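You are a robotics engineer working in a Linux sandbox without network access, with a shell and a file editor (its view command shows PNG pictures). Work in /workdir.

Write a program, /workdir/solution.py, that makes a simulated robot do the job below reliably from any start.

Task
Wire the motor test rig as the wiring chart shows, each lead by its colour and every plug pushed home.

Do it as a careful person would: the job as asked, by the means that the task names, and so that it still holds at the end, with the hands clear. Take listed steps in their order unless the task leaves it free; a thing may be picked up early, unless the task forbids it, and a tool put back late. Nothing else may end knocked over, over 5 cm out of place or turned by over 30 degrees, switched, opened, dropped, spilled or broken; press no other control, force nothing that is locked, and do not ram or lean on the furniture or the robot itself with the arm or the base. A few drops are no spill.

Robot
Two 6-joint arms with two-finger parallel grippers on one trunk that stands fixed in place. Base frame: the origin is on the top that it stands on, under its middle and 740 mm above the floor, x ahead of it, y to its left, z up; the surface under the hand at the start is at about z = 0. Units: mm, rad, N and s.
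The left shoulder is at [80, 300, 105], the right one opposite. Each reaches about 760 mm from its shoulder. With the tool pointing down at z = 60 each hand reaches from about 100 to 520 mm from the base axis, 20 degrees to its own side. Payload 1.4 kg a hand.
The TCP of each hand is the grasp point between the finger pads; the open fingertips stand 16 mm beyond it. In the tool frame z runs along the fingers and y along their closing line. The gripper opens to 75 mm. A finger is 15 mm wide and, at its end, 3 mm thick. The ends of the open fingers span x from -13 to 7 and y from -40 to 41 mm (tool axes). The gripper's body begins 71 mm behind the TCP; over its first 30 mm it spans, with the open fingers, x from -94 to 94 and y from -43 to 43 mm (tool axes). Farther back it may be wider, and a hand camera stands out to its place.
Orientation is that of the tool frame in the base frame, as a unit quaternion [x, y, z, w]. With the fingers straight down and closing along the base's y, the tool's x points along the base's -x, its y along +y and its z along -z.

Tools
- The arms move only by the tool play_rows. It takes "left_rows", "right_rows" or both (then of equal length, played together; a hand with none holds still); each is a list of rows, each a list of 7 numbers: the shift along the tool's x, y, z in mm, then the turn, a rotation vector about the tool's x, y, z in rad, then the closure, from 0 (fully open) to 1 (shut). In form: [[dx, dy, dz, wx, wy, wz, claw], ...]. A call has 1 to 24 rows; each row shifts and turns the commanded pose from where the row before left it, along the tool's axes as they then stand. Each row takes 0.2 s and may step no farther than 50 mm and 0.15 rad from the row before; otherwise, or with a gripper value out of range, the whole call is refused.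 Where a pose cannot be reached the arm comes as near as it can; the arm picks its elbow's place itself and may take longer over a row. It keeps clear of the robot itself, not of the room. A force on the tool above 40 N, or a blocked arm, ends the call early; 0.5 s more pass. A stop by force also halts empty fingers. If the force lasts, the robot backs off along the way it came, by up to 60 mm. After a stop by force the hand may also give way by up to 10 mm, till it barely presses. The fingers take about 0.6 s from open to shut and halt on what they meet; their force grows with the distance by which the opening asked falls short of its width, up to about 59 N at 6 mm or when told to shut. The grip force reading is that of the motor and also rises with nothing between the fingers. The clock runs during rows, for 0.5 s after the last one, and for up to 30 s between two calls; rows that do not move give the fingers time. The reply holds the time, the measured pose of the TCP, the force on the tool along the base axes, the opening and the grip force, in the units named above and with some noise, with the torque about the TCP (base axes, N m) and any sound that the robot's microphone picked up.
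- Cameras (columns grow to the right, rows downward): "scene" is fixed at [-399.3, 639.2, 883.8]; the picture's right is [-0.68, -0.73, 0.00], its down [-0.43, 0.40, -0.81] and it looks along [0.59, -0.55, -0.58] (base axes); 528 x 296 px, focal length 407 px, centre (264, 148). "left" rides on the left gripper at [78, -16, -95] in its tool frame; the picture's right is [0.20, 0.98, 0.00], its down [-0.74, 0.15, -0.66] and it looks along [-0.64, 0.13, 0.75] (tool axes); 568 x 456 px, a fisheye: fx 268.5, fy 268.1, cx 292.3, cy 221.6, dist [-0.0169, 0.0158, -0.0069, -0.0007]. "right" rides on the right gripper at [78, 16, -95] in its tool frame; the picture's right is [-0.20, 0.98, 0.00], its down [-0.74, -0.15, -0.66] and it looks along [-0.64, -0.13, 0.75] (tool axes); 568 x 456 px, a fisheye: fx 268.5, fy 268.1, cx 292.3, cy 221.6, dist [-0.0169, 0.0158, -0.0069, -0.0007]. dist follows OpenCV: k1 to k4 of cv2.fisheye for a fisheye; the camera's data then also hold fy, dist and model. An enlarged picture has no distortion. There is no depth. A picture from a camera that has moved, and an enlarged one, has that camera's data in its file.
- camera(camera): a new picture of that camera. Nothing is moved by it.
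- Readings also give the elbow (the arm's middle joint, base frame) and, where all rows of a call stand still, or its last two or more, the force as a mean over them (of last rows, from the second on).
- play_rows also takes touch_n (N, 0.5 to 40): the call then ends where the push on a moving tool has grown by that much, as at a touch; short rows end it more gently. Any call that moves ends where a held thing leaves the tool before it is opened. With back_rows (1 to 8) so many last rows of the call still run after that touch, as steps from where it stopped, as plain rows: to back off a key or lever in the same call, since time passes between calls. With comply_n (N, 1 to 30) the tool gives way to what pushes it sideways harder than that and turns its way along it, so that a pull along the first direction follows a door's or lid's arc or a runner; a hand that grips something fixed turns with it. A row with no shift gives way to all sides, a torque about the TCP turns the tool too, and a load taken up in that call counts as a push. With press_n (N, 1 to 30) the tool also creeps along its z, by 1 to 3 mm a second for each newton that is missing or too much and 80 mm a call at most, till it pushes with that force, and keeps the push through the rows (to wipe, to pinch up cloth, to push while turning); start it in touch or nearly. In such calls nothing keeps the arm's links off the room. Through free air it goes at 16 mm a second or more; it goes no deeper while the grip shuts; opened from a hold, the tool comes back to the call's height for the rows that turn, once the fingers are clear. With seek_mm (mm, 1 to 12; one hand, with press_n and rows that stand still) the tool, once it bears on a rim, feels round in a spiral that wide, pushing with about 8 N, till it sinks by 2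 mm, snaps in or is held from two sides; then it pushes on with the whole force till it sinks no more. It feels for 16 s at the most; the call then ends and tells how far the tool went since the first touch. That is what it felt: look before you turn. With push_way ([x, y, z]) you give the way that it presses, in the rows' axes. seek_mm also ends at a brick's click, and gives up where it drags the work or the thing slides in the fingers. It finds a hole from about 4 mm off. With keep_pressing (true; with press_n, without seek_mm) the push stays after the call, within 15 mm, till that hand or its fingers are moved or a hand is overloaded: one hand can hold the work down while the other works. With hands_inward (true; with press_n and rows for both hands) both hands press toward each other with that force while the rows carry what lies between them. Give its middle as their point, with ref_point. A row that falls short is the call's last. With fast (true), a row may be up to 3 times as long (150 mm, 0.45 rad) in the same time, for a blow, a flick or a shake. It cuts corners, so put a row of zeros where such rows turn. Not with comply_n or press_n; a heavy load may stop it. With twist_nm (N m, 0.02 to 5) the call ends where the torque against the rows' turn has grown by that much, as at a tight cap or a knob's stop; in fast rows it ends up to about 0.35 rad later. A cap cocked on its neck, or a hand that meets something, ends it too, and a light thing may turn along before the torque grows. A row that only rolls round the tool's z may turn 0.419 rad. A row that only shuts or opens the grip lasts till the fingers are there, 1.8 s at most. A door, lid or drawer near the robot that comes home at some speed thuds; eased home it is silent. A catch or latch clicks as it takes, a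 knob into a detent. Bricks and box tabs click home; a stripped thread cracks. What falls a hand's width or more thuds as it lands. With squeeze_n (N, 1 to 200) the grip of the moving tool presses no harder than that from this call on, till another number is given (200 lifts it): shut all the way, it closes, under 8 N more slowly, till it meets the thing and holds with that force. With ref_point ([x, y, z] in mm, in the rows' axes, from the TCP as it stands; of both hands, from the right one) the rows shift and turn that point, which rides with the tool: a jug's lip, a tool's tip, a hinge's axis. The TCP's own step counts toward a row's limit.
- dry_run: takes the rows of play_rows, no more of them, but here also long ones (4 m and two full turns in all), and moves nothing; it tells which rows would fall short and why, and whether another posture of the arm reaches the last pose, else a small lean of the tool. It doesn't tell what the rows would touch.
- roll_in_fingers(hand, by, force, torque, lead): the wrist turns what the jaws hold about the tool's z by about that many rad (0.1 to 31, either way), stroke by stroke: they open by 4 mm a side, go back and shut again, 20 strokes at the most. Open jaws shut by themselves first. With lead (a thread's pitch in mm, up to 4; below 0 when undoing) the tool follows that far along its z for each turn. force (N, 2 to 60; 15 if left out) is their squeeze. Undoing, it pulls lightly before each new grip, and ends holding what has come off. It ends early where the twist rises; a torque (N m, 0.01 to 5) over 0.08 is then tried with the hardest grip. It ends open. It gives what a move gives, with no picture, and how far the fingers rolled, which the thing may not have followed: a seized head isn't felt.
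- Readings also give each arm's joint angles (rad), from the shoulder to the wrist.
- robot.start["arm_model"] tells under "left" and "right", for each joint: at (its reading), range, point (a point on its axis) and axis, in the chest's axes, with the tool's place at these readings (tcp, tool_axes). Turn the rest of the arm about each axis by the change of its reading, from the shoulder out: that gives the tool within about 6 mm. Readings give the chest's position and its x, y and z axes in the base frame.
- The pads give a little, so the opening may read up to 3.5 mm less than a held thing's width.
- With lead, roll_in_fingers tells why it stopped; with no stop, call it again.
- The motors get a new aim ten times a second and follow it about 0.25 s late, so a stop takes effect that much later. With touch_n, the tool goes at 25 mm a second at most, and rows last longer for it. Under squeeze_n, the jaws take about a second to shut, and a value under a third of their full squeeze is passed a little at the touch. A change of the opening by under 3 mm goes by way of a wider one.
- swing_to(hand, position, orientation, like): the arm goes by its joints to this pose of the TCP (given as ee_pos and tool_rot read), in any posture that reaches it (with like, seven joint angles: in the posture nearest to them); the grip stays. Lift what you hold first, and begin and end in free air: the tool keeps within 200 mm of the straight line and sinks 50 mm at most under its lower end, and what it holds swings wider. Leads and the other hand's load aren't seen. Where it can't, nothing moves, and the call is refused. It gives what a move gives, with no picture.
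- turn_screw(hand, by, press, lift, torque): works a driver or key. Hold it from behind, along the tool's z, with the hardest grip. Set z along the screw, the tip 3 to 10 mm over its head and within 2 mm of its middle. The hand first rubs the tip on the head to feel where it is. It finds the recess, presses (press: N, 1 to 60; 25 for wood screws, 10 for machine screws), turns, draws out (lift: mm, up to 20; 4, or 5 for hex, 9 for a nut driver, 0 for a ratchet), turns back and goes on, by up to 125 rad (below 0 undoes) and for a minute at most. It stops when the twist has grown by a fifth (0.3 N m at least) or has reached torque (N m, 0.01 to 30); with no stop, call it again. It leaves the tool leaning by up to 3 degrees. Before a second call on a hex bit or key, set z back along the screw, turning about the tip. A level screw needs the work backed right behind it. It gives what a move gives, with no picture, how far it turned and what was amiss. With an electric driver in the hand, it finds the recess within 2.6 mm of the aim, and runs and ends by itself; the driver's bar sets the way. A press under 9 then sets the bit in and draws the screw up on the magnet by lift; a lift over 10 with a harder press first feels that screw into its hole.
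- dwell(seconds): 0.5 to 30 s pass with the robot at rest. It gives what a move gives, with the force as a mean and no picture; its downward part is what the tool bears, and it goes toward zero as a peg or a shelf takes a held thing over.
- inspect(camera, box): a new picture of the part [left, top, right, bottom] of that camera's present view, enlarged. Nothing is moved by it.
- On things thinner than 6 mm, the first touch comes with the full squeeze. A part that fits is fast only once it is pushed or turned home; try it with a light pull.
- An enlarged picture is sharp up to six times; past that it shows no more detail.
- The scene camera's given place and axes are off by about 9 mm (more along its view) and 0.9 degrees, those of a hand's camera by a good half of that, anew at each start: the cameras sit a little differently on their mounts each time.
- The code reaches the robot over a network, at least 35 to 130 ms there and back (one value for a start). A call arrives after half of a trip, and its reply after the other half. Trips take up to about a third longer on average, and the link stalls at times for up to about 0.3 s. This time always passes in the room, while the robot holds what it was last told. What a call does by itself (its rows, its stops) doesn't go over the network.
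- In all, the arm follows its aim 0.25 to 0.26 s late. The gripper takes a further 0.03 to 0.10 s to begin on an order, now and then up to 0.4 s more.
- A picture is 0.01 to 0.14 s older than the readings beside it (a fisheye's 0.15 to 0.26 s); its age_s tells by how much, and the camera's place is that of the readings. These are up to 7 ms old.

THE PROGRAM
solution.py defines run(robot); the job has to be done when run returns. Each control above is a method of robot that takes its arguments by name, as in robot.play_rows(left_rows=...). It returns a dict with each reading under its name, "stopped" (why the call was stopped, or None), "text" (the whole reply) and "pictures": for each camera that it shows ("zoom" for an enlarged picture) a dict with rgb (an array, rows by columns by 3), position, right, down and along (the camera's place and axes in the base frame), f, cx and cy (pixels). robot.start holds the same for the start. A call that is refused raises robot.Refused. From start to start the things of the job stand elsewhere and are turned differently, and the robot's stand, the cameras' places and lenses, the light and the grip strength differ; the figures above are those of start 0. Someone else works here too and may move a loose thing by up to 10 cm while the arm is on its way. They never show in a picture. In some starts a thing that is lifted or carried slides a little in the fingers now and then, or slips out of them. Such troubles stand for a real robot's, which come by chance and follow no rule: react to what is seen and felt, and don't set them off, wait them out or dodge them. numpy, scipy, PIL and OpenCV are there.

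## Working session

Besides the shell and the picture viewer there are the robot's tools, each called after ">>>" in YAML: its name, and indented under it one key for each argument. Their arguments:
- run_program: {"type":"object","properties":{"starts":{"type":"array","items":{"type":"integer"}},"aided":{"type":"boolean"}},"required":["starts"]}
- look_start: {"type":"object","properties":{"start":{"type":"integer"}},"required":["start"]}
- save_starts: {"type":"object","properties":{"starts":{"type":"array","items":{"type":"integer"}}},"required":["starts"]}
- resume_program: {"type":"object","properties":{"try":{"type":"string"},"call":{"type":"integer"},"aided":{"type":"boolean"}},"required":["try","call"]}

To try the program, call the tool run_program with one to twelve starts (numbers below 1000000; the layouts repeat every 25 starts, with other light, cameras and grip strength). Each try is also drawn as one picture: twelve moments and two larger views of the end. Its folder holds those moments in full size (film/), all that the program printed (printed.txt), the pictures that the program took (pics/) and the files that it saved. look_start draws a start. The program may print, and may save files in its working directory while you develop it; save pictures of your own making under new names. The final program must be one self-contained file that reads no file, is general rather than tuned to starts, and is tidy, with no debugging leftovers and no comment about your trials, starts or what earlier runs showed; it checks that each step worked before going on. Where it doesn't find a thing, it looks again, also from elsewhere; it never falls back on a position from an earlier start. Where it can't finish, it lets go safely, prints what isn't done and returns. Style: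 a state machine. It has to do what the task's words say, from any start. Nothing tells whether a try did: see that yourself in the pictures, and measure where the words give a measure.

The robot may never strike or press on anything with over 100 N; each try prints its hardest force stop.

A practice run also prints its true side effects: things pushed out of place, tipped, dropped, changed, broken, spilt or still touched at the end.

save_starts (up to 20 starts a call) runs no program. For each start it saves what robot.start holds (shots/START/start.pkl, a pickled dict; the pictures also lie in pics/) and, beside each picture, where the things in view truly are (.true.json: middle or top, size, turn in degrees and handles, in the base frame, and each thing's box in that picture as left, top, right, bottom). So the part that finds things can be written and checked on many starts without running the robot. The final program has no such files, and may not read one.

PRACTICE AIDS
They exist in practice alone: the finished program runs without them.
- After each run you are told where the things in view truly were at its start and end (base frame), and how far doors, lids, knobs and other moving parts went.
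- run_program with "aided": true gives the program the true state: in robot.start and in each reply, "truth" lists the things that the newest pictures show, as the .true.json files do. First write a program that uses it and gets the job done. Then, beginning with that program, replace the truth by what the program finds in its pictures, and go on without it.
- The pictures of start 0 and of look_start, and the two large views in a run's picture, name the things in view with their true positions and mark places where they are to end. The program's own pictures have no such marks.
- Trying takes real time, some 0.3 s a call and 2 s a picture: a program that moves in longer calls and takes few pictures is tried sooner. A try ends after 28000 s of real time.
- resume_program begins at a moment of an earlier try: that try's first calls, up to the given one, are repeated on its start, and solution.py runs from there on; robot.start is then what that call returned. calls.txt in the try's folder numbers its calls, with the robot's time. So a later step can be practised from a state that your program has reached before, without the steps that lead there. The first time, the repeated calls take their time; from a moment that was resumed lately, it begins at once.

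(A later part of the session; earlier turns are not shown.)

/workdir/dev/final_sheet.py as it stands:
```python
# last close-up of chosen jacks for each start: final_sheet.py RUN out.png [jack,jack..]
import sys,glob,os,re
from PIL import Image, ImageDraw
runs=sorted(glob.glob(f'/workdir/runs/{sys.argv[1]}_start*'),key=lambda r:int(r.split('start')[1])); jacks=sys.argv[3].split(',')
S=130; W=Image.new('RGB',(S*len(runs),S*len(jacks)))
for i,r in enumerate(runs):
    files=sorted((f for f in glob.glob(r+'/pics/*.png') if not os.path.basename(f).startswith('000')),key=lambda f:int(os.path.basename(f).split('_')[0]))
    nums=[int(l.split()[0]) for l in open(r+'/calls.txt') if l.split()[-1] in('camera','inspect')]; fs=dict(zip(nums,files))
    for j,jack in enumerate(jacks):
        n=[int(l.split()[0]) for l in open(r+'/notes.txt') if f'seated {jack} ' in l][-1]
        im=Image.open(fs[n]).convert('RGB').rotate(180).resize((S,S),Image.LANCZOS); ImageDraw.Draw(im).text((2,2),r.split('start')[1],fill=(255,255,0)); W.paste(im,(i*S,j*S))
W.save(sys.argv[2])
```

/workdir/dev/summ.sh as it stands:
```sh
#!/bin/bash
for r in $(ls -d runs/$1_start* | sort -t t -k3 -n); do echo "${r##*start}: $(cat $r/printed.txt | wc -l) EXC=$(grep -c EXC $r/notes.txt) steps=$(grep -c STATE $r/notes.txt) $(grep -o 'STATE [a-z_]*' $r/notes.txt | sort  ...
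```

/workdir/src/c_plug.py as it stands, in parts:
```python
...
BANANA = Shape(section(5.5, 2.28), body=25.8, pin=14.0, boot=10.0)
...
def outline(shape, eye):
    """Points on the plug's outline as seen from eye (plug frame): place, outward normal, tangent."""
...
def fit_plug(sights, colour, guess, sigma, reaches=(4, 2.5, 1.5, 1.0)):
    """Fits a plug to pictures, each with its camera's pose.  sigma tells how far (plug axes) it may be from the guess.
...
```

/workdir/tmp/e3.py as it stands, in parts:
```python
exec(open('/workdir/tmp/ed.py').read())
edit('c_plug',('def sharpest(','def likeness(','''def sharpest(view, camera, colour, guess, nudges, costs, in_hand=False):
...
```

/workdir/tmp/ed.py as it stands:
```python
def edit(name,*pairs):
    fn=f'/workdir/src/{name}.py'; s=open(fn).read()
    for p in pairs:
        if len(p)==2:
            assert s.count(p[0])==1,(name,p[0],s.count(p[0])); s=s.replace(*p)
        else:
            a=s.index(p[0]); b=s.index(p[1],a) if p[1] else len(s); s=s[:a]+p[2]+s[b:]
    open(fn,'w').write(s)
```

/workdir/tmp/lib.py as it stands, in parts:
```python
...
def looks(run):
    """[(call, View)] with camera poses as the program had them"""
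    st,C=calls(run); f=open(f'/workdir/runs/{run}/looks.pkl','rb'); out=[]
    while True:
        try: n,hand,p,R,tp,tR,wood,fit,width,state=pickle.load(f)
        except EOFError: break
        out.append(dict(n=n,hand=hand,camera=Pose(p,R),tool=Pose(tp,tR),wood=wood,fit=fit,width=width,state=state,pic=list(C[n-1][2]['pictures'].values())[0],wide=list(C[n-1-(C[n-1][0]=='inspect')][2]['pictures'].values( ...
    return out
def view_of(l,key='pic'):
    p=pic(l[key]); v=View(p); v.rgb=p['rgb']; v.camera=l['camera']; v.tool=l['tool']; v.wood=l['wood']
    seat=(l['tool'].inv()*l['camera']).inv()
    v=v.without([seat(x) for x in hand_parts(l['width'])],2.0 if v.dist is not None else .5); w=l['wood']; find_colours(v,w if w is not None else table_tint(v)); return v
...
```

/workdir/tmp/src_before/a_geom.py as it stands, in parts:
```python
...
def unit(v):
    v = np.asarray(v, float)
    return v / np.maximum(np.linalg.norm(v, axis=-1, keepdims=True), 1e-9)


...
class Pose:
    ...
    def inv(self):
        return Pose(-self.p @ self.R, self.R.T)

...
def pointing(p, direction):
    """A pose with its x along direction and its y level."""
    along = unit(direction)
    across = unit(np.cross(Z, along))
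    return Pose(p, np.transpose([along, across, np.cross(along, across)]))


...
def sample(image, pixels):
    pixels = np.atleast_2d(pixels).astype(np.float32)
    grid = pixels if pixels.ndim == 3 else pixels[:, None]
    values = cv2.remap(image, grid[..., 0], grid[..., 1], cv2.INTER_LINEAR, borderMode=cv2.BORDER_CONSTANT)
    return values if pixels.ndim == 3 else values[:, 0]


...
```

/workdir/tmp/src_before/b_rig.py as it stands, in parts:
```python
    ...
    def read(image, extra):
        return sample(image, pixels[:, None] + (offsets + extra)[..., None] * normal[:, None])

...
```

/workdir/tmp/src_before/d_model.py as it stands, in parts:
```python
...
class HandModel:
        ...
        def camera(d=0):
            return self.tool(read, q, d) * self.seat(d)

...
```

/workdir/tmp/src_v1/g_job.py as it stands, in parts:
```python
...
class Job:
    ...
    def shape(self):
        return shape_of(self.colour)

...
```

>>> run_program:
  starts: [61,62,63,64,65,66,67,68,69,70,71,72]

```text
start 61: the program ran to its end; ended at 1005 s after 791 calls; force stops 0; side effects: none; picture: runs/020_start61/film.png
truly, at the start (base frame, mm): red lead middle [202.0, 82.0, 3.0]; red plug middle [288.0, 172.0, 6.0], turned -57.0 degrees; red plug middle [320.0, 122.0, 6.0], turned -57.0 degrees; black lead middle [297.0, 216.0, 3.0]; black plug middle [412.0, 259.0, 6.0], turned -80.0 degrees; black plug middle [422.0, 200.0, 6.0], turned -80.0 degrees; orange lead middle [315.0, 45.0, 3.0]; orange plug middle [405.0, 59.0, 6.0], turned -100.0 degrees; orange plug middle [394.0, 0.0, 6.0], turned -100.0 degrees; yellow lead middle [237.0, -344.0, 3.0]; yellow plug middle [327.0, -273.0, 6.0], turned -67.0 degrees; yellow plug middle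 [350.0, -328.0, 6.0], turned -67.0 degrees; blue lead middle [233.0, -63.0, 3.0]; blue plug middle [353.0, -54.0, 6.0], turned -101.0 degrees; blue plug middle [341.0, -113.0, 6.0], turned -101.0 degrees; green lead middle [290.0, -177.0, 3.0]
truly, at the end (base frame, mm): red lead middle [341.0, 150.0, 24.0]; red plug middle [434.0, 295.0, 46.0], turned -90.0 degrees; red plug middle [434.0, 29.0, 46.0], turned -90.0 degrees; black lead middle [340.0, 120.0, 22.0]; black plug middle [434.0, 255.0, 46.0], turned -90.0 degrees; black plug middle [434.0, -11.0, 46.0], turned -90.0 degrees; orange lead middle [351.0, 135.0, 27.0]; orange plug middle [430.0, 167.0, 46.0], turned -90.0 degrees; orange plug middle [430.0, 77.0, 46.0], turned -90.0 degrees; yellow lead middle [342.0, -189.0, 27.0]; yellow plug middle [434.0, -77.0, 46.0], turned -90.0 degrees; yellow plug middle [434.0, -275.0, 46.0], turned -90.0 degrees; blue lead middle [337.0, -231.0, 24.0]; blue plug middle [434.0, -117.0, 46.0], turned -90.0 degrees; blue plug middle [434.0, -355.0, 46.0], turned -91.0 degrees; green lead middle [341.0, -220.0, 22.0]

start 62: the program ran to its end; ended at 1060 s after 796 calls; force stops 0; side effects: none; picture: runs/020_start62/film.png
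truly, at the start (base frame, mm): red lead middle [291.0, -46.0, 3.0]; red plug middle [393.0, 10.0, 6.0], turned -64.0 degrees; red plug middle [419.0, -44.0, 6.0], turned -64.0 degrees; black lead middle [186.0, 183.0, 3.0]; black plug middle [302.0, 139.0, 6.0], turned -125.0 degrees; black plug middle [267.0, 89.0, 6.0], turned -125.0 degrees; orange lead middle [300.0, -142.0, 3.0]; orange plug middle [357.0, -71.0, 6.0], turned -58.0 degrees; orange plug middle [389.0, -122.0, 6.0], turned -58.0 degrees; yellow lead middle [294.0, -504.0, 3.0]; yellow plug middle [406.0, -478.0, 6.0], turned -92.0 degrees; yellow plug middle [403.0, -538.0, 6.0], turned -92.0 degrees; blue lead middle [292.0, -218.0, 3.0]; blue plug middle [407.0, -175.0, 6.0], turned -91.0 degrees; blue plug middle [406.0, -235.0, 6.0], turned -90.0 degrees; green lead middle [264.0, -311.0, 3.0]
truly, at the end (base frame, mm): red lead middle [340.0, 19.0, 23.0]; red plug middle [434.0, 145.0, 46.0], turned -90.0 degrees; red plug middle [434.0, -121.0, 46.0], turned -90.0 degrees; black lead middle [338.0, -33.0, 25.0]; black plug middle [434.0, 105.0, 46.0], turned -90.0 degrees; black plug middle [434.0, -161.0, 46.0], turned -90.0 degrees; orange lead middle [347.0, -20.0, 31.0]; orange plug middle [430.0, 18.0, 46.0], turned -90.0 degrees; orange plug middle [430.0, -73.0, 46.0], turned -90.0 degrees; yellow lead middle [344.0, -346.0, 22.0]; yellow plug middle [434.0, -227.0, 46.0], turned -89.0 degrees; yellow plug middle [434.0, -425.0, 46.0], turned -90.0 degrees; blue lead middle [343.0, -391.0, 25.0]; blue plug middle [434.0, -267.0, 46.0], turned -90.0 degrees; blue plug middle [434.0, -505.0, 46.0], turned -90.0 degrees; green lead middle [346.0, -387.0, 25.0]

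start 63: the program ran to its end; ended at 854 s after 659 calls; force stops 0; side effects: none; picture: runs/020_start63/film.png
truly, at the start (base frame, mm): red lead middle [249.0, 168.0, 3.0]; red plug middle [372.0, 184.0, 6.0], turned -97.0 degrees; red plug middle [365.0, 124.0, 6.0], turned -97.0 degrees; black lead middle [215.0, 327.0, 3.0]; black plug middle [338.0, 307.0, 6.0], turned -113.0 degrees; black plug middle [314.0, 252.0, 6.0], turned -113.0 degrees; orange lead middle [282.0, 29.0, 3.0]; orange plug middle [360.0, 77.0, 6.0], turned -78.0 degrees; orange plug middle [373.0, 18.0, 6.0], turned -78.0 degrees; yellow lead middle [197.0, -243.0, 4.0]; yellow plug middle [300.0, -190.0, 6.0], turned -75.0 degrees; yellow plug middle [311.0, -254.0, 6.0], turned -81.0 degrees; blue lead middle [237.0, -113.0, 3.0]; blue plug middle [337.0, -47.0, 6.0], turned -71.0 degrees; blue plug middle [356.0, -103.0, 6.0], turned -71.0 degrees; green lead middle [291.0, -208.0, 3.0]
truly, at the end (base frame, mm): red lead middle [339.0, 159.0, 23.0]; red plug middle [434.0, 295.0, 46.0], turned -90.0 degrees; red plug middle [434.0, 29.0, 46.0], turned -90.0 degrees; black lead middle [339.0, 116.0, 25.0]; black plug middle [434.0, 255.0, 46.0], turned -90.0 degrees; black plug middle [434.0, -11.0, 46.0], turned -90.0 degrees; orange lead middle [349.0, 127.0, 25.0]; orange plug middle [430.0, 167.0, 46.0], turned -90.0 degrees; orange plug middle [430.0, 77.0, 46.0], turned -90.0 degrees; yellow lead middle [340.0, -177.0, 22.0]; yellow plug middle [434.0, -77.0, 46.0], turned -90.0 degrees; yellow plug middle [434.0, -275.0, 46.0], turned -90.0 degrees; blue lead middle [349.0, -212.0, 26.0]; blue plug middle [434.0, -117.0, 46.0], turned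 -90.0 degrees; blue plug middle [433.0, -355.0, 46.0], turned -91.0 degrees; green lead middle [338.0, -235.0, 23.0]

start 64: the program ran to its end; ended at 924 s after 712 calls; force stops 0; side effects: none; picture: runs/020_start64/film.png
truly, at the start (base frame, mm): red lead middle [222.0, 100.0, 3.0]; red plug middle [345.0, 81.0, 6.0], turned -113.0 degrees; red plug middle [321.0, 25.0, 6.0], turned -113.0 degrees; black lead middle [279.0, 196.0, 3.0]; black plug middle [398.0, 231.0, 6.0], turned -87.0 degrees; black plug middle [401.0, 171.0, 6.0], turned -87.0 degrees; orange lead middle [331.0, -53.0, 3.0]; orange plug middle [417.0, -23.0, 6.0], turned -90.0 degrees; orange plug middle [417.0, -83.0, 6.0], turned -90.0 degrees; yellow lead middle [215.0, -395.0, 3.0]; yellow plug middle [322.0, -354.0, 6.0], turned -84.0 degrees; yellow plug middle [328.0, -413.0, 6.0], turned -84.0 degrees; blue lead middle [250.0, -102.0, 3.0]; blue plug middle [365.0, -137.0, 6.0], turned -122.0 degrees; blue plug middle [333.0, -188.0, 6.0], turned -122.0 degrees; green lead middle [275.0, -277.0, 3.0]
truly, at the end (base frame, mm): red lead middle [340.0, 57.0, 24.0]; red plug middle [434.0, 195.0, 46.0], turned -90.0 degrees; red plug middle [434.0, -71.0, 46.0], turned -90.0 degrees; black lead middle [340.0, 29.0, 24.0]; black plug middle [434.0, 155.0, 46.0], turned -90.0 degrees; black plug middle [434.0, -111.0, 46.0], turned -90.0 degrees; orange lead middle [349.0, 21.0, 25.0]; orange plug middle [430.0, 68.0, 46.0], turned -90.0 degrees; orange plug middle [430.0, -23.0, 46.0], turned -90.0 degrees; yellow lead middle [340.0, -282.0, 24.0]; yellow plug middle [434.0, -177.0, 46.0], turned -90.0 degrees; yellow plug middle [434.0,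 -375.0, 46.0], turned -90.0 degrees; blue lead middle [338.0, -335.0, 26.0]; blue plug middle [434.0, -217.0, 46.0], turned -90.0 degrees; blue plug middle [434.0, -455.0, 46.0], turned -90.0 degrees; green lead middle [338.0, -337.0, 24.0]

start 65: the program ran to its end; ended at 749 s after 593 calls; force stops 0; side effects: none; picture: runs/020_start65/film.png
truly, at the start (base frame, mm): red lead middle [214.0, 133.0, 3.0]; red plug middle [329.0, 180.0, 6.0], turned -81.0 degrees; red plug middle [338.0, 121.0, 6.0], turned -83.0 degrees; black lead middle [236.0, 287.0, 3.0]; black plug middle [360.0, 277.0, 6.0], turned -109.0 degrees; black plug middle [340.0, 220.0, 6.0], turned -109.0 degrees; orange lead middle [295.0, 67.0, 3.0]; orange plug middle [386.0, 60.0, 6.0], turned -113.0 degrees; orange plug middle [362.0, 5.0, 6.0], turned -113.0 degrees; yellow lead middle [226.0, -307.0, 3.0]; yellow plug middle [340.0, -291.0, 6.0], turned -98.0 degrees; yellow plug middle [332.0, -351.0, 6.0], turned -98.0 degrees; blue lead middle [286.0, -73.0, 3.0]; blue plug middle [405.0, -65.0, 6.0], turned -101.0 degrees; blue plug middle [394.0, -124.0, 6.0], turned -101.0 degrees; green lead middle [213.0, -223.0, 3.0]
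truly, at the end (base frame, mm): red lead middle [339.0, 156.0, 23.0]; red plug middle [434.0, 295.0, 46.0], turned -89.0 degrees; red plug middle [434.0, 29.0, 46.0], turned -90.0 degrees; black lead middle [339.0, 132.0, 25.0]; black plug middle [434.0, 255.0, 46.0], turned -90.0 degrees; black plug middle [434.0, -11.0, 46.0], turned -90.0 degrees; orange lead middle [349.0, 119.0, 24.0]; orange plug middle [430.0, 167.0, 46.0], turned -90.0 degrees; orange plug middle [430.0, 77.0, 46.0], turned -90.0 degrees; yellow lead middle [346.0, -206.0, 30.0]; yellow plug middle [434.0, -77.0, 46.0], turned -89.0 degrees; yellow plug middle [434.0, -275.0, 46.0], turned -90.0 degrees; blue lead middle [339.0, -224.0, 31.0]; blue plug middle [434.0, -117.0, 46.0], turned -89.0 degrees; blue plug middle [434.0, -355.0, 46.0], turned -90.0 degrees; green lead middle [337.0, -233.0, 26.0]

start 66: the program ran to its end; ended at 1068 s after 767 calls; force stops 0; side effects: none; picture: runs/020_start66/film.png
truly, at the start (base frame, mm): red lead middle [265.0, 41.0, 3.0]; red plug middle [381.0, 86.0, 6.0], turned -83.0 degrees; red plug middle [389.0, 26.0, 6.0], turned -83.0 degrees; black lead middle [261.0, 129.0, 3.0]; black plug middle [373.0, 183.0, 6.0], turned -78.0 degrees; black plug middle [385.0, 124.0, 6.0], turned -78.0 degrees; orange lead middle [250.0, -35.0, 3.0]; orange plug middle [341.0, -20.0, 6.0], turned -100.0 degrees; orange plug middle [330.0, -79.0, 6.0], turned -100.0 degrees; yellow lead middle [257.0, -390.0, 3.0]; yellow plug middle [365.0, -352.0, 6.0], turned -86.0 degrees; yellow plug middle [370.0, -412.0, 6.0], turned -86.0 degrees; blue lead middle [289.0, -172.0, 3.0]; blue plug middle [405.0, -143.0, 6.0], turned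 -91.0 degrees; blue plug middle [404.0, -203.0, 6.0], turned -91.0 degrees; green lead middle [250.0, -284.0, 3.0]
truly, at the end (base frame, mm): red lead middle [338.0, 57.0, 24.0]; red plug middle [434.0, 195.0, 46.0], turned -89.0 degrees; red plug middle [434.0, -71.0, 46.0], turned -90.0 degrees; black lead middle [341.0, 31.0, 25.0]; black plug middle [434.0, 155.0, 46.0], turned -90.0 degrees; black plug middle [434.0, -111.0, 46.0], turned -90.0 degrees; orange lead middle [350.0, 16.0, 25.0]; orange plug middle [430.0, 68.0, 46.0], turned -90.0 degrees; orange plug middle [430.0, -23.0, 46.0], turned -90.0 degrees; yellow lead middle [389.0, -323.0, 40.0]; yellow plug middle [434.0, -178.0, 46.0], turned -88.0 degrees; yellow plug middle [434.0, -375.0, 46.0], turned -90.0 degrees; blue lead middle [338.0, -334.0, 25.0]; blue plug middle [434.0, -217.0, 46.0], turned -90.0 degrees; blue plug middle [434.0, -455.0, 46.0], turned -90.0 degrees; green lead middle [338.0, -339.0, 23.0]

start 67: the program ran to its end; ended at 859 s after 658 calls; force stops 0; side effects: none; picture: runs/020_start67/film.png
truly, at the start (base frame, mm): red lead middle [200.0, 134.0, 3.0]; red plug middle [323.0, 114.0, 6.0], turned -113.0 degrees; red plug middle [299.0, 59.0, 6.0], turned -113.0 degrees; black lead middle [251.0, 294.0, 3.0]; black plug middle [373.0, 273.0, 6.0], turned -114.0 degrees; black plug middle [349.0, 218.0, 6.0], turned -114.0 degrees; orange lead middle [310.0, -29.0, 3.0]; orange plug middle [377.0, 34.0, 6.0], turned -66.0 degrees; orange plug middle [401.0, -21.0, 6.0], turned -66.0 degrees; yellow lead middle [302.0, -366.0, 3.0]; yellow plug middle [417.0, -367.0, 6.0], turned -106.0 degrees; yellow plug middle [401.0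, -425.0, 6.0], turned -106.0 degrees; blue lead middle [299.0, -121.0, 3.0]; blue plug middle [413.0, -87.0, 6.0], turned -88.0 degrees; blue plug middle [415.0, -147.0, 6.0], turned -88.0 degrees; green lead middle [219.0, -182.0, 3.0]
truly, at the end (base frame, mm): red lead middle [337.0, 112.0, 24.0]; red plug middle [434.0, 245.0, 46.0], turned -90.0 degrees; red plug middle [434.0, -21.0, 46.0], turned -90.0 degrees; black lead middle [340.0, 75.0, 22.0]; black plug middle [434.0, 205.0, 46.0], turned -90.0 degrees; black plug middle [434.0, -61.0, 46.0], turned -90.0 degrees; orange lead middle [351.0, 62.0, 25.0]; orange plug middle [430.0, 118.0, 46.0], turned -90.0 degrees; orange plug middle [430.0, 27.0, 46.0], turned -90.0 degrees; yellow lead middle [348.0, -254.0, 29.0]; yellow plug middle [434.0, -127.0, 46.0], turned -89.0 degrees; yellow plug middle [434.0, -325.0, 46.0], turned -89.0 degrees; blue lead middle [339.0, -291.0, 24.0]; blue plug middle [434.0, -167.0, 46.0], turned -90.0 degrees; blue plug middle [434.0, -405.0, 46.0], turned -90.0 degrees; green lead middle [337.0, -285.0, 25.0]

start 68: the program ran to its end; ended at 869 s after 680 calls; force stops 0; side effects: none; picture: runs/020_start68/film.png
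truly, at the start (base frame, mm): red lead middle [267.0, 124.0, 3.0]; red plug middle [391.0, 133.0, 6.0], turned -100.0 degrees; red plug middle [380.0, 74.0, 6.0], turned -100.0 degrees; black lead middle [206.0, 211.0, 3.0]; black plug middle [320.0, 262.0, 6.0], turned -80.0 degrees; black plug middle [330.0, 203.0, 6.0], turned -80.0 degrees; orange lead middle [264.0, -14.0, 3.0]; orange plug middle [348.0, 14.0, 6.0], turned -90.0 degrees; orange plug middle [353.0, -44.0, 6.0], turned -95.0 degrees; yellow lead middle [262.0, -410.0, 3.0]; yellow plug middle [363.0, -355.0, 6.0], turned -77.0 degrees; yellow plug middle [377.0, -414.0, 6.0], turned -77.0 degrees; blue lead middle [248.0, -92.0, 3.0]; blue plug middle [366.0, -90.0, 6.0], turned -108.0 degrees; blue plug middle [354.0, -151.0, 6.0], turned -104.0 degrees; green lead middle [253.0, -288.0, 3.0]
truly, at the end (base frame, mm): red lead middle [339.0, 112.0, 23.0]; red plug middle [434.0, 245.0, 46.0], turned -90.0 degrees; red plug middle [434.0, -21.0, 46.0], turned -91.0 degrees; black lead middle [338.0, 67.0, 25.0]; black plug middle [434.0, 205.0, 46.0], turned -90.0 degrees; black plug middle [434.0, -61.0, 46.0], turned -90.0 degrees; orange lead middle [348.0, 80.0, 27.0]; orange plug middle [430.0, 118.0, 46.0], turned -90.0 degrees; orange plug middle [430.0, 27.0, 46.0], turned -90.0 degrees; yellow lead middle [344.0, -246.0, 24.0]; yellow plug middle [434.0, -127.0, 46.0], turned -89.0 degrees; yellow plug middle [434.0, -325.0, 46.0], turned -90.0 degrees; blue lead middle [338.0, -284.0, 23.0]; blue plug middle [434.0, -167.0, 46.0], turned -90.0 degrees; blue plug middle [434.0, -405.0, 46.0], turned -91.0 degrees; green lead middle [340.0, -282.0, 24.0]

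start 69: the program ran to its end; ended at 1048 s after 754 calls; force stops 0; side effects: none; picture: runs/020_start69/film.png
truly, at the start (base frame, mm): red lead middle [173.0, 35.0, 3.0]; red plug middle [295.0, 60.0, 6.0], turned -93.0 degrees; red plug middle [292.0, 0.0, 6.0], turned -93.0 degrees; black lead middle [257.0, 105.0, 3.0]; black plug middle [381.0, 119.0, 6.0], turned -98.0 degrees; black plug middle [373.0, 60.0, 6.0], turned -98.0 degrees; orange lead middle [244.0, -67.0, 3.0]; orange plug middle [330.0, -35.0, 6.0], turned -89.0 degrees; orange plug middle [331.0, -95.0, 6.0], turned -89.0 degrees; yellow lead middle [267.0, -380.0, 3.0]; yellow plug middle [381.0, -379.0, 6.0], turned -100.0 degrees; yellow plug middle [366.0, -437.0, 6.0], turned -105.0 degrees; blue lead middle [244.0, -197.0, 3.0]; blue plug middle [344.0, -131.0, 6.0], turned -71.0 degrees; blue plug middle [363.0, -188.0, 6.0], turned -71.0 degrees; green lead middle [211.0, -252.0, 5.0]
truly, at the end (base frame, mm): red lead middle [337.0, 61.0, 24.0]; red plug middle [434.0, 195.0, 46.0], turned -90.0 degrees; red plug middle [434.0, -71.0, 46.0], turned -90.0 degrees; black lead middle [343.0, 28.0, 24.0]; black plug middle [434.0, 155.0, 46.0], turned -90.0 degrees; black plug middle [434.0, -111.0, 46.0], turned -90.0 degrees; orange lead middle [347.0, 23.0, 31.0]; orange plug middle [430.0, 68.0, 46.0], turned -90.0 degrees; orange plug middle [430.0, -23.0, 46.0], turned -90.0 degrees; yellow lead middle [344.0, -284.0, 21.0]; yellow plug middle [433.0, -177.0, 46.0], turned -89.0 degrees; yellow plug middle [434.0, -375.0, 46.0], turned -90.0 degrees; blue lead middle [344.0, -344.0, 28.0]; blue plug middle [434.0, -217.0, 46.0], turned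 -90.0 degrees; blue plug middle [434.0, -455.0, 46.0], turned -90.0 degrees; green lead middle [350.0, -335.0, 26.0]

start 70: the program ran to its end; ended at 886 s after 682 calls; force stops 0; side effects: none; picture: runs/020_start70/film.png
truly, at the start (base frame, mm): red lead middle [208.0, 38.0, 3.0]; red plug middle [331.0, 19.0, 6.0], turned -113.0 degrees; red plug middle [308.0, -36.0, 6.0], turned -113.0 degrees; black lead middle [243.0, 176.0, 3.0]; black plug middle [367.0, 191.0, 6.0], turned -97.0 degrees; black plug middle [359.0, 132.0, 6.0], turned -97.0 degrees; orange lead middle [319.0, -100.0, 3.0]; orange plug middle [410.0, -92.0, 6.0], turned -104.0 degrees; orange plug middle [396.0, -150.0, 6.0], turned -104.0 degrees; yellow lead middle [242.0, -375.0, 4.0]; yellow plug middle [348.0, -411.0, 6.0], turned -122.0 degrees; yellow plug middle [322.0, -458.0, 6.0], turned -125.0 degrees; blue lead middle [254.0, -268.0, 3.0]; blue plug middle [362.0, -215.0, 6.0], turned -78.0 degrees; blue plug middle [373.0, -274.0, 6.0], turned -78.0 degrees; green lead middle [196.0, -314.0, 4.0]
truly, at the end (base frame, mm): red lead middle [340.0, 7.0, 24.0]; red plug middle [434.0, 145.0, 46.0], turned -90.0 degrees; red plug middle [434.0, -121.0, 46.0], turned -90.0 degrees; black lead middle [339.0, -20.0, 24.0]; black plug middle [434.0, 105.0, 46.0], turned -90.0 degrees; black plug middle [434.0, -161.0, 46.0], turned -91.0 degrees; orange lead middle [350.0, -28.0, 24.0]; orange plug middle [430.0, 18.0, 46.0], turned -90.0 degrees; orange plug middle [430.0, -73.0, 46.0], turned -90.0 degrees; yellow lead middle [337.0, -329.0, 24.0]; yellow plug middle [434.0, -227.0, 46.0], turned -90.0 degrees; yellow plug middle [434.0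, -425.0, 46.0], turned -90.0 degrees; blue lead middle [346.0, -361.0, 27.0]; blue plug middle [434.0, -267.0, 46.0], turned -91.0 degrees; blue plug middle [434.0, -505.0, 46.0], turned -91.0 degrees; green lead middle [338.0, -388.0, 25.0]

start 71: the program ran to its end; ended at 937 s after 705 calls; force stops 0; side effects: none; picture: runs/020_start71/film.png
truly, at the start (base frame, mm): red lead middle [209.0, 157.0, 3.0]; red plug middle [332.0, 134.0, 6.0], turned -115.0 degrees; red plug middle [307.0, 79.0, 6.0], turned -115.0 degrees; black lead middle [274.0, 283.0, 3.0]; black plug middle [398.0, 270.0, 6.0], turned -113.0 degrees; black plug middle [374.0, 215.0, 6.0], turned -113.0 degrees; orange lead middle [284.0, -13.0, 3.0]; orange plug middle [368.0, 22.0, 6.0], turned -86.0 degrees; orange plug middle [372.0, -38.0, 6.0], turned -86.0 degrees; yellow lead middle [259.0, -317.0, 3.0]; yellow plug middle [373.0, -330.0, 6.0], turned -112.0 degrees; yellow plug middle [350.0, -386.0, 6.0], turned -112.0 degrees; blue lead middle [252.0, -142.0, 3.0]; blue plug middle [372.0, -112.0, 6.0], turned -82.0 degrees; blue plug middle [360.0, -154.0, 6.0], turned -79.0 degrees; green lead middle [295.0, -235.0, 3.0]
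truly, at the end (base frame, mm): red lead middle [338.0, 111.0, 23.0]; red plug middle [434.0, 245.0, 46.0], turned -90.0 degrees; red plug middle [434.0, -21.0, 46.0], turned -90.0 degrees; black lead middle [345.0, 95.0, 26.0]; black plug middle [434.0, 205.0, 46.0], turned -90.0 degrees; black plug middle [434.0, -61.0, 46.0], turned -91.0 degrees; orange lead middle [349.0, 74.0, 26.0]; orange plug middle [430.0, 117.0, 46.0], turned -90.0 degrees; orange plug middle [430.0, 27.0, 46.0], turned -90.0 degrees; yellow lead middle [341.0, -242.0, 27.0]; yellow plug middle [434.0, -127.0, 46.0], turned -90.0 degrees; yellow plug middle [434.0, -325.0, 46.0], turned -90.0 degrees; blue lead middle [341.0, -275.0, 25.0]; blue plug middle [434.0, -167.0, 46.0], turned -90.0 degrees; blue plug middle [434.0, -405.0, 46.0], turned -91.0 degrees; green lead middle [340.0, -285.0, 21.0]
Trouble while in state overview: ValueError("axes don't match array")

start 72: the program ran to its end; ended at 783 s after 607 calls; force stops 0; side effects: none; picture: runs/020_start72/film.png
truly, at the start (base frame, mm): red lead middle [257.0, 106.0, 3.0]; red plug middle [361.0, 175.0, 6.0], turned -71.0 degrees; red plug middle [381.0, 118.0, 6.0], turned -71.0 degrees; black lead middle [236.0, 296.0, 3.0]; black plug middle [360.0, 283.0, 6.0], turned -110.0 degrees; black plug middle [339.0, 227.0, 6.0], turned -110.0 degrees; orange lead middle [265.0, 12.0, 3.0]; orange plug middle [336.0, 70.0, 6.0], turned -70.0 degrees; orange plug middle [356.0, 13.0, 6.0], turned -70.0 degrees; yellow lead middle [266.0, -270.0, 3.0]; yellow plug middle [383.0, -304.0, 6.0], turned -120.0 degrees; yellow plug middle [337.0, -350.0, 6.0], turned -116.0 degrees; blue lead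 middle [253.0, -86.0, 3.0]; blue plug middle [359.0, -32.0, 6.0], turned -78.0 degrees; blue plug middle [372.0, -91.0, 6.0], turned -78.0 degrees; green lead middle [278.0, -248.0, 6.0]
truly, at the end (base frame, mm): red lead middle [339.0, 155.0, 22.0]; red plug middle [434.0, 295.0, 46.0], turned -90.0 degrees; red plug middle [434.0, 29.0, 46.0], turned -90.0 degrees; black lead middle [339.0, 128.0, 25.0]; black plug middle [434.0, 255.0, 46.0], turned -90.0 degrees; black plug middle [434.0, -11.0, 46.0], turned -90.0 degrees; orange lead middle [349.0, 121.0, 25.0]; orange plug middle [430.0, 167.0, 46.0], turned -90.0 degrees; orange plug middle [430.0, 77.0, 46.0], turned -90.0 degrees; yellow lead middle [342.0, -189.0, 25.0]; yellow plug middle [434.0, -77.0, 46.0], turned -90.0 degrees; yellow plug middle [434.0, -275.0, 46.0], turned -90.0 degrees; blue lead middle [339.0, -230.0, 22.0]; blue plug middle [434.0, -117.0, 46.0], turned -90.0 degrees; blue plug middle [434.0, -355.0, 46.0], turned -90.0 degrees; green lead middle [355.0, -238.0, 29.0]
```

```bash
cd /workdir; python3 dev/final_sheet.py 020 tmp/a.png "controller C,motor 2" 2>&1 | tail -5; grep -A22 EXC runs/020_start71/notes.txt | cut -c1-170; dev/summ.sh 020; grep -H missing runs/020_*/notes.txt | cut -c10-90
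```

```text
314 435s r EXC Traceback (most recent call last):
  File "solution.py", line 1354, in run
    state = state()
  File "solution.py", line 1582, in overview
    self.note_plugs(self.scenes[-1])
    ~~~~~~~~~~~~~~~^^^^^^^^^^^^^^^^^
  File "solution.py", line 1438, in note_plugs
    hits = scene.plugs(colour, wanted) if wanted else []
           ~~~~~~~~~~~^^^^^^^^^^^^^^^^
  File "solution.py", line 680, in plugs
    plug, share = settle(self.views, colour, pointing(middles[best] + shape.body / 2 * axes[best], axes[best]))
                  ~~~~~~^^^^^^^^^^^^^^^^^^^^^^^^^^^^^^^^^^^^^^^^^^^^^^^^^^^^^^^^^^^^^^^^^^^^^^^^^^^^^^^^^^^^^^^
  File "solution.py", line 610, in settle
    plug, share, _ = fit_plug(sights, colour, guess, [3, 3, 3, 0.01, 0.15, 0.2], (3.5, 2, 1.2))
                     ~~~~~~~~^^^^^^^^^^^^^^^^^^^^^^^^^^^^^^^^^^^^^^^^^^^^^^^^^^^^^^^^^^^^^^^^^^
  File "solution.py", line 525, in fit_plug
    matches = [match_outline(view, colour, camera.inv() * placed(), reach) for view, camera in sights]
               ~~~~~~~~~~~~~^^^^^^^^^^^^^^^^^^^^^^^^^^^^^^^^^^^^^^^^^^^^^^
  File "solution.py", line 501, in match_outline
    points, normals, tangents = outline(shape_of(colour), in_camera.inv().p)
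                                ~~~~~~~^^^^^^^^^^^^^^^^^^^^^^^^^^^^^^^^^^^^^
  File "solution.py", line 496, in outline
    return np.array(rows).transpose(1, 0, 2)
61: 0 EXC=0 steps=200 approach=17 let_go=5 push=15 release=14 set_down=5 unplug=2 
62: 0 EXC=0 steps=203 approach=17 let_go=5 push=15 put_back=1 release=13 set_down=5 unplug=1 
63: 0 EXC=0 steps=164 approach=14 let_go=2 push=13 release=12 set_down=2 
64: 0 EXC=0 steps=174 approach=15 let_go=3 push=13 release=13 set_down=3 unplug=1 
65: 0 EXC=0 steps=139 approach=12 push=12 release=12 
66: 0 EXC=0 steps=184 approach=15 let_go=3 push=13 release=13 search=2 set_down=3 unplug=1 
67: 0 EXC=0 steps=159 approach=14 let_go=2 push=12 release=12 set_down=2 
68: 0 EXC=0 steps=159 approach=14 let_go=2 push=12 release=12 set_down=2 
69: 0 EXC=0 steps=184 approach=16 let_go=4 push=13 release=13 set_down=4 unplug=1 
70: 0 EXC=0 steps=167 approach=15 let_go=3 push=12 release=12 set_down=3 
71: 1 EXC=1 steps=172 approach=14 let_go=2 push=13 release=13 set_down=2 unplug=1 
72: 0 EXC=0 steps=147 approach=13 let_go=1 push=12 release=12 set_down=1 
start66/notes.txt:220 304s r missing ['green'] 
start66/notes.txt:268 368s l missing ['green'] 
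start66/notes.txt:325 456s l missing ['black'] 
start66/notes.txt:336 480s r missing ['black'] 
start66/notes.txt:360 522s r missing ['black'] 
start66/notes.txt:401 578s r missing ['black'] 
start66/notes.txt:441 631s r missing ['black'] 
start66/notes.txt:465 665s r missing ['black'] 
start66/notes.txt:503 717s r missing ['black'] 
start66/notes.txt:540 771s r missing ['black'] 
start66/notes.txt:597 851s r missing ['black'] 
start69/notes.txt:182 246s r missing ['orange'] 
```

View /workdir/tmp/a.png

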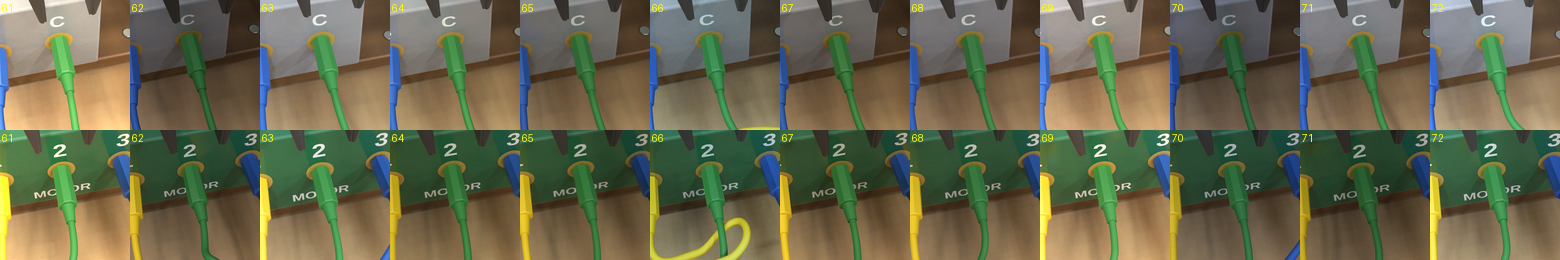

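```bash
cd /workdir && python3 - <<'E'
exec(open('/workdir/tmp/ed.py').read())
edit('c_plug',("    return np.array(rows).transpose(1, 0, 2)","    return np.reshape(rows, (-1, 3, 3)).transpose(1, 0, 2)"))
edit('a_geom',("""    grid = pixels if pixels.ndim == 3""","""    if not pixels.size:
        return np.zeros(pixels.shape[:-1] + image.shape[2:], image.dtype)
    grid = pixels if pixels.ndim == 3"""))
E
python3 - <<'E'
exec(open('/workdir/tmp/lib.py').read())
l=looks('020_start71')[30]; v=view_of(l)
d=unit(np.array([-60,v.camera.p[1],6])-v.camera.p)
p=pointing(v.camera.p+d*200,d)
print(outline(BANANA,(v.camera.inv()*p).inv().p).shape, fit_plug([(v,v.camera)],'red',p,[3,3,3,.01,.15,.2])[1:])
E
python3 dev/att.py 020_start66 | cut -c1-160; grep -E "seen black|over" runs/020_start66/notes.txt | awk '$1>=200 && $1<=700' | cut -c1-200
```

```text
(3, 0, 3) (0.0, 0)
== 020_start66
  53 r blu m3   (-30,-398,6) h-1 s0 0.9 w0@-20 out8 W9.8 push release gap-0.1 0.8 
  93 r blu cB   (-55,-366,6) h51 s-1 0.9 w0@-20  W9.8 push release gap-0.3 0.7 
 134 r yel cA   (-69,-546,6) h4 s-1 0.9 w0@-20  W9.8 push release gap-0.2 0.7 
 182 r red c+   (-45,-167,6) h7 s-1 0.9 w0@-20  W9.8 push release gap-0.3 0.8 
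 223 l red s+   (-53,-105,6) h24 s0 0.9 w0@-20  W9.8 push release gap-0.2 0.8 
 268 l bla c-   (-48,-68,5) h12 s0 0.9 w0@-20  W9.8 push release gap-0.9 0.8 
 336 r yel m1   (-28,-639,6) h-45 s-1 0.9 w13cable*@-71 out21 W1.2 set_down ->(-55,-540) let_go  
 360 r yel m1   (-34,-538,7) h11 s-5 0.9 w0@-19  W10.1 push release gap-0.2 0.8 
 401 r gre m2   (-78,-506,6) h2 s-1 0.9 w0@-20  W9.8 push release gap-0.1 0.7 
 441 r ora N    (-101,-277,6) h-10 s0 0.9 w0*@-19  W10.9 set_down ->(-155,-290) let_go  
 465 r ora cIN  (-152,-302,6) h-29 s0 0.8 w0@-19  W10.9 push release gap0.6 0.8 
 503 r ora tOUT (-22,-193,6) h-5 s0 0.9 w3@-19  W10.5 push release gap0.1 0.8 
 540 r gre cC   (-78,-441,6) h35 s-1 0.9 w8@-20 out39 W9.8 push release gap1.0 0.7 
     571 search
     597 search
 654 l bla s-   (-41,16,5) h57 s0 0.9 w2@-20  W9.8 push release gap-0.2 0.8 
 693 l red s+   (-127,5,6) h41 s-1 0.9 w0@-20  W9.8 push release gap-0.2 0.8 
     726 inspect
214 297s r STATE overview red controller + 
220 304s r over -289.5203751973962 [314, 280, 331] 
220 304s r seen black [(0.77, array([-49., -68.,   5.]), 14, 0), (0.69, array([-60.,  -9.,   5.]), 14, 0), (0.27, array([-103.,  -24.,    6.]), -155, 0)] 
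228 319s l hover [ -52.68 -105.19    5.55] 24 0 0.99 0.95 176 195 [-0.05  0.08  0.02] 
262 361s l STATE overview red supply + 
268 368s l over -113.99959074060115 [231, 218, 240] 
268 368s l seen black [(0.64, array([-47., -67.,   5.]), 15, 0), (0.51, array([-60.,  -8.,   6.]), 14, 0)] 
273 379s l hover [-48.37 -68.46   5.47] 12 0 0.79 0.9 140 158 [-1.35 -1.46 -0.02] 
305 420s l STATE overview black controller - 
316 438s r over -360.9825450666279 [308, 284, 167, 286] 
316 438s r STATE overview black supply - 
325 456s l over -114.6487789221784 [191, 184, 210] 
325 456s l STATE overview yellow motor 1 
336 480s r over -535.4072927405086 [188, 150, 164, 137] 
341 493s r hover [ -28.21 -638.98    5.55] -45 -1 0.95 0.95 120 141 [0.25 0.26 0.02] 
353 514s r STATE overview yellow motor 1 
360 522s r over -493.16608589474515 [240, 271, 164] 
365 529s r hover [ -33.77 -538.28    7.13] 11 -5 0.99 0.95 180 234 [-0.15  0.32  0.12] 
393 568s r STATE overview yellow motor 1 
401 578s r over -389.8311171100479 [254, 252, 136, 250] 
406 586s r hover [ -77.61 -505.53    5.68] 2 -1 0.98 0.94 186 206 [0.27 0.23 0.08] 
435 623s r STATE overview green motor 2 
441 631s r over -330.37272239554875 [231, 169, 149] 
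446 640s r hover [-101.43 -276.68    5.96] -10 0 0.86 0.88 229 216 [ 0.67  0.69 -0.06] 
458 656s r STATE overview orange None 
465 665s r over -334.3684187700205 [238, 170, 145] 
470 674s r hover [-152.03 -302.      6.01] -29 0 0.78 0.82 150 168 [ 0.44  0.63 -0.07] 
497 710s r STATE overview orange controller IN 
503 717s r over -334.821258847049 [191, 170, 106] 
508 728s r hover [ -21.92 -192.92    5.96] -5 0 0.7 0.95 191 202 [ 2.03  1.16 -0.02] 
534 763s r STATE overview orange tester OUT 
540 771s r over -452.81111426102814 [102, 126, 90] 
545 776s r hover [ -78.48 -440.61    5.61] 35 -1 0.88 0.87 108 165 [0.55 0.01 0.06] 
571 815s r STATE overview green controller C 
577 822s r over -320 [107, 95, 68] 
577 822s r STATE overview green controller C 
586 835s l over -120 [100, 84, 113] 
586 835s l STATE overview green controller C 
597 851s r over -530 [77, 66, 73, 64] 
597 851s r STATE overview green controller C 
603 861s r over -275 [121, 101, 91] 
603 861s r seen black [(0.6, array([-39.,  17.,   5.]), 55, 0)] 
603 861s r STATE overview green controller C 
614 876s l over -75 [88, 73, 92, 77] 
614 876s l seen black [(0.6, array([-38.,  15.,   5.]), 54, 0)] 
614 876s l STATE overview green controller C 
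625 891s r over -485 [103, 75, 93, 68] 
645 926s l STATE overview red supply + 
654 937s l over -60.0 [90, 94, 95, 113] 
654 937s l seen black [(0.73, array([-41.,  16.,   5.]), 58, 0), (0.34, array([-64., -13.,   5.]), -135, 0)] 
659 944s l hover [-41.04  15.99   5.47] 57 0 0.86 0.88 85 113 [-0.33 -0.19 -0.02] 
685 979s l STATE overview black supply - 
693 988s l over -60.0 [80, 92, 93, 110] 
698 994s l hover [-126.99    5.27    5.63] 41 -1 0.97 0.95 91 95 [-0.85  0.49  0.02] 
```

```bash
cd /workdir && awk '$1>=300 && $1<=326' runs/020_start66/notes.txt | cut -c1-170 | grep -vE "push|miss "; python3 dev/sheet.py 020_start66 321 323 325 582 584 586 -c 3 -w 520 | tail -1
```

```text
300 416s l STATE release black controller - 
305 420s l seated controller - [0.95 0.  ] 0.79 293 yaw 0 1.0 
305 420s l STATE look_again black controller - 
305 420s l STATE overview black controller - 
316 438s r over -360.9825450666279 [308, 284, 167, 286] 
316 438s r seen orange [(0.91, array([-102., -277.,    6.]), -11, 0), (0.5, array([ -87., -216.,   -1.]), 0, -36)] 
316 438s r seen yellow [(0.9, array([ -29., -639.,    6.]), -45, -1)] 
316 438s r seen green [(0.95, array([ -78., -506.,    6.]), 2, -1), (0.75, array([ -79., -445.,    6.]), 3, -1)] 
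316 438s r crossed {'yel/gre': [0, 2]} 
316 438s r STATE choose black controller - 
316 438s r options [('s -', 'bla', [-60.0, -8.0], 9.5), ('m 1', 'yel', [-29.0, -639.0], 12.1), (None, 'bla', [-60.0, -8.0], 19.3), (None, 'yel', [-29.0, -639.0], 21.5), (
316 438s r   way black supply - right 5.4 True True 22.6 
316 438s r   way black supply - left 4.2 True True 14.7 
316 438s r   way yellow motor 1 right 13.4 False False 25.5 
316 438s r STATE overview black supply - 
325 456s l over -114.6487789221784 [191, 184, 210] 
325 456s l seen orange [(0.86, array([-102., -278.,    6.]), -11, 0), (0.79, array([ -91., -219.,    6.]), -12, 0)] 
325 456s l crossed {'yel/gre': [0, 2]} 
325 456s l STATE choose black supply - 
325 456s l missing ['black'] 
325 456s l options [('m 1', 'yel', [-29.0, -639.0], 3.2), ('tUT', 'ora', [-91.0, -219.0], 9.9), (None, 'yel', [-29.0, -639.0], 12.7), (None, 'ora', [-91.0, -219.0], 15.9)
325 456s l   way yellow motor 1 right 13.4 False False 17.7 
325 456s l   way orange tester OUT left 10.4 True True 20.6 
325 456s l   way orange tester OUT right 10.4 True True 22.2 
325 456s l   way yellow None right 8.4 False False 22.1 
325 456s l   way orange None left 6.2 True False 22.5 
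325 456s l   way orange None right 6.2 True False 23.2 
325 456s l STATE overview yellow motor 1 
```

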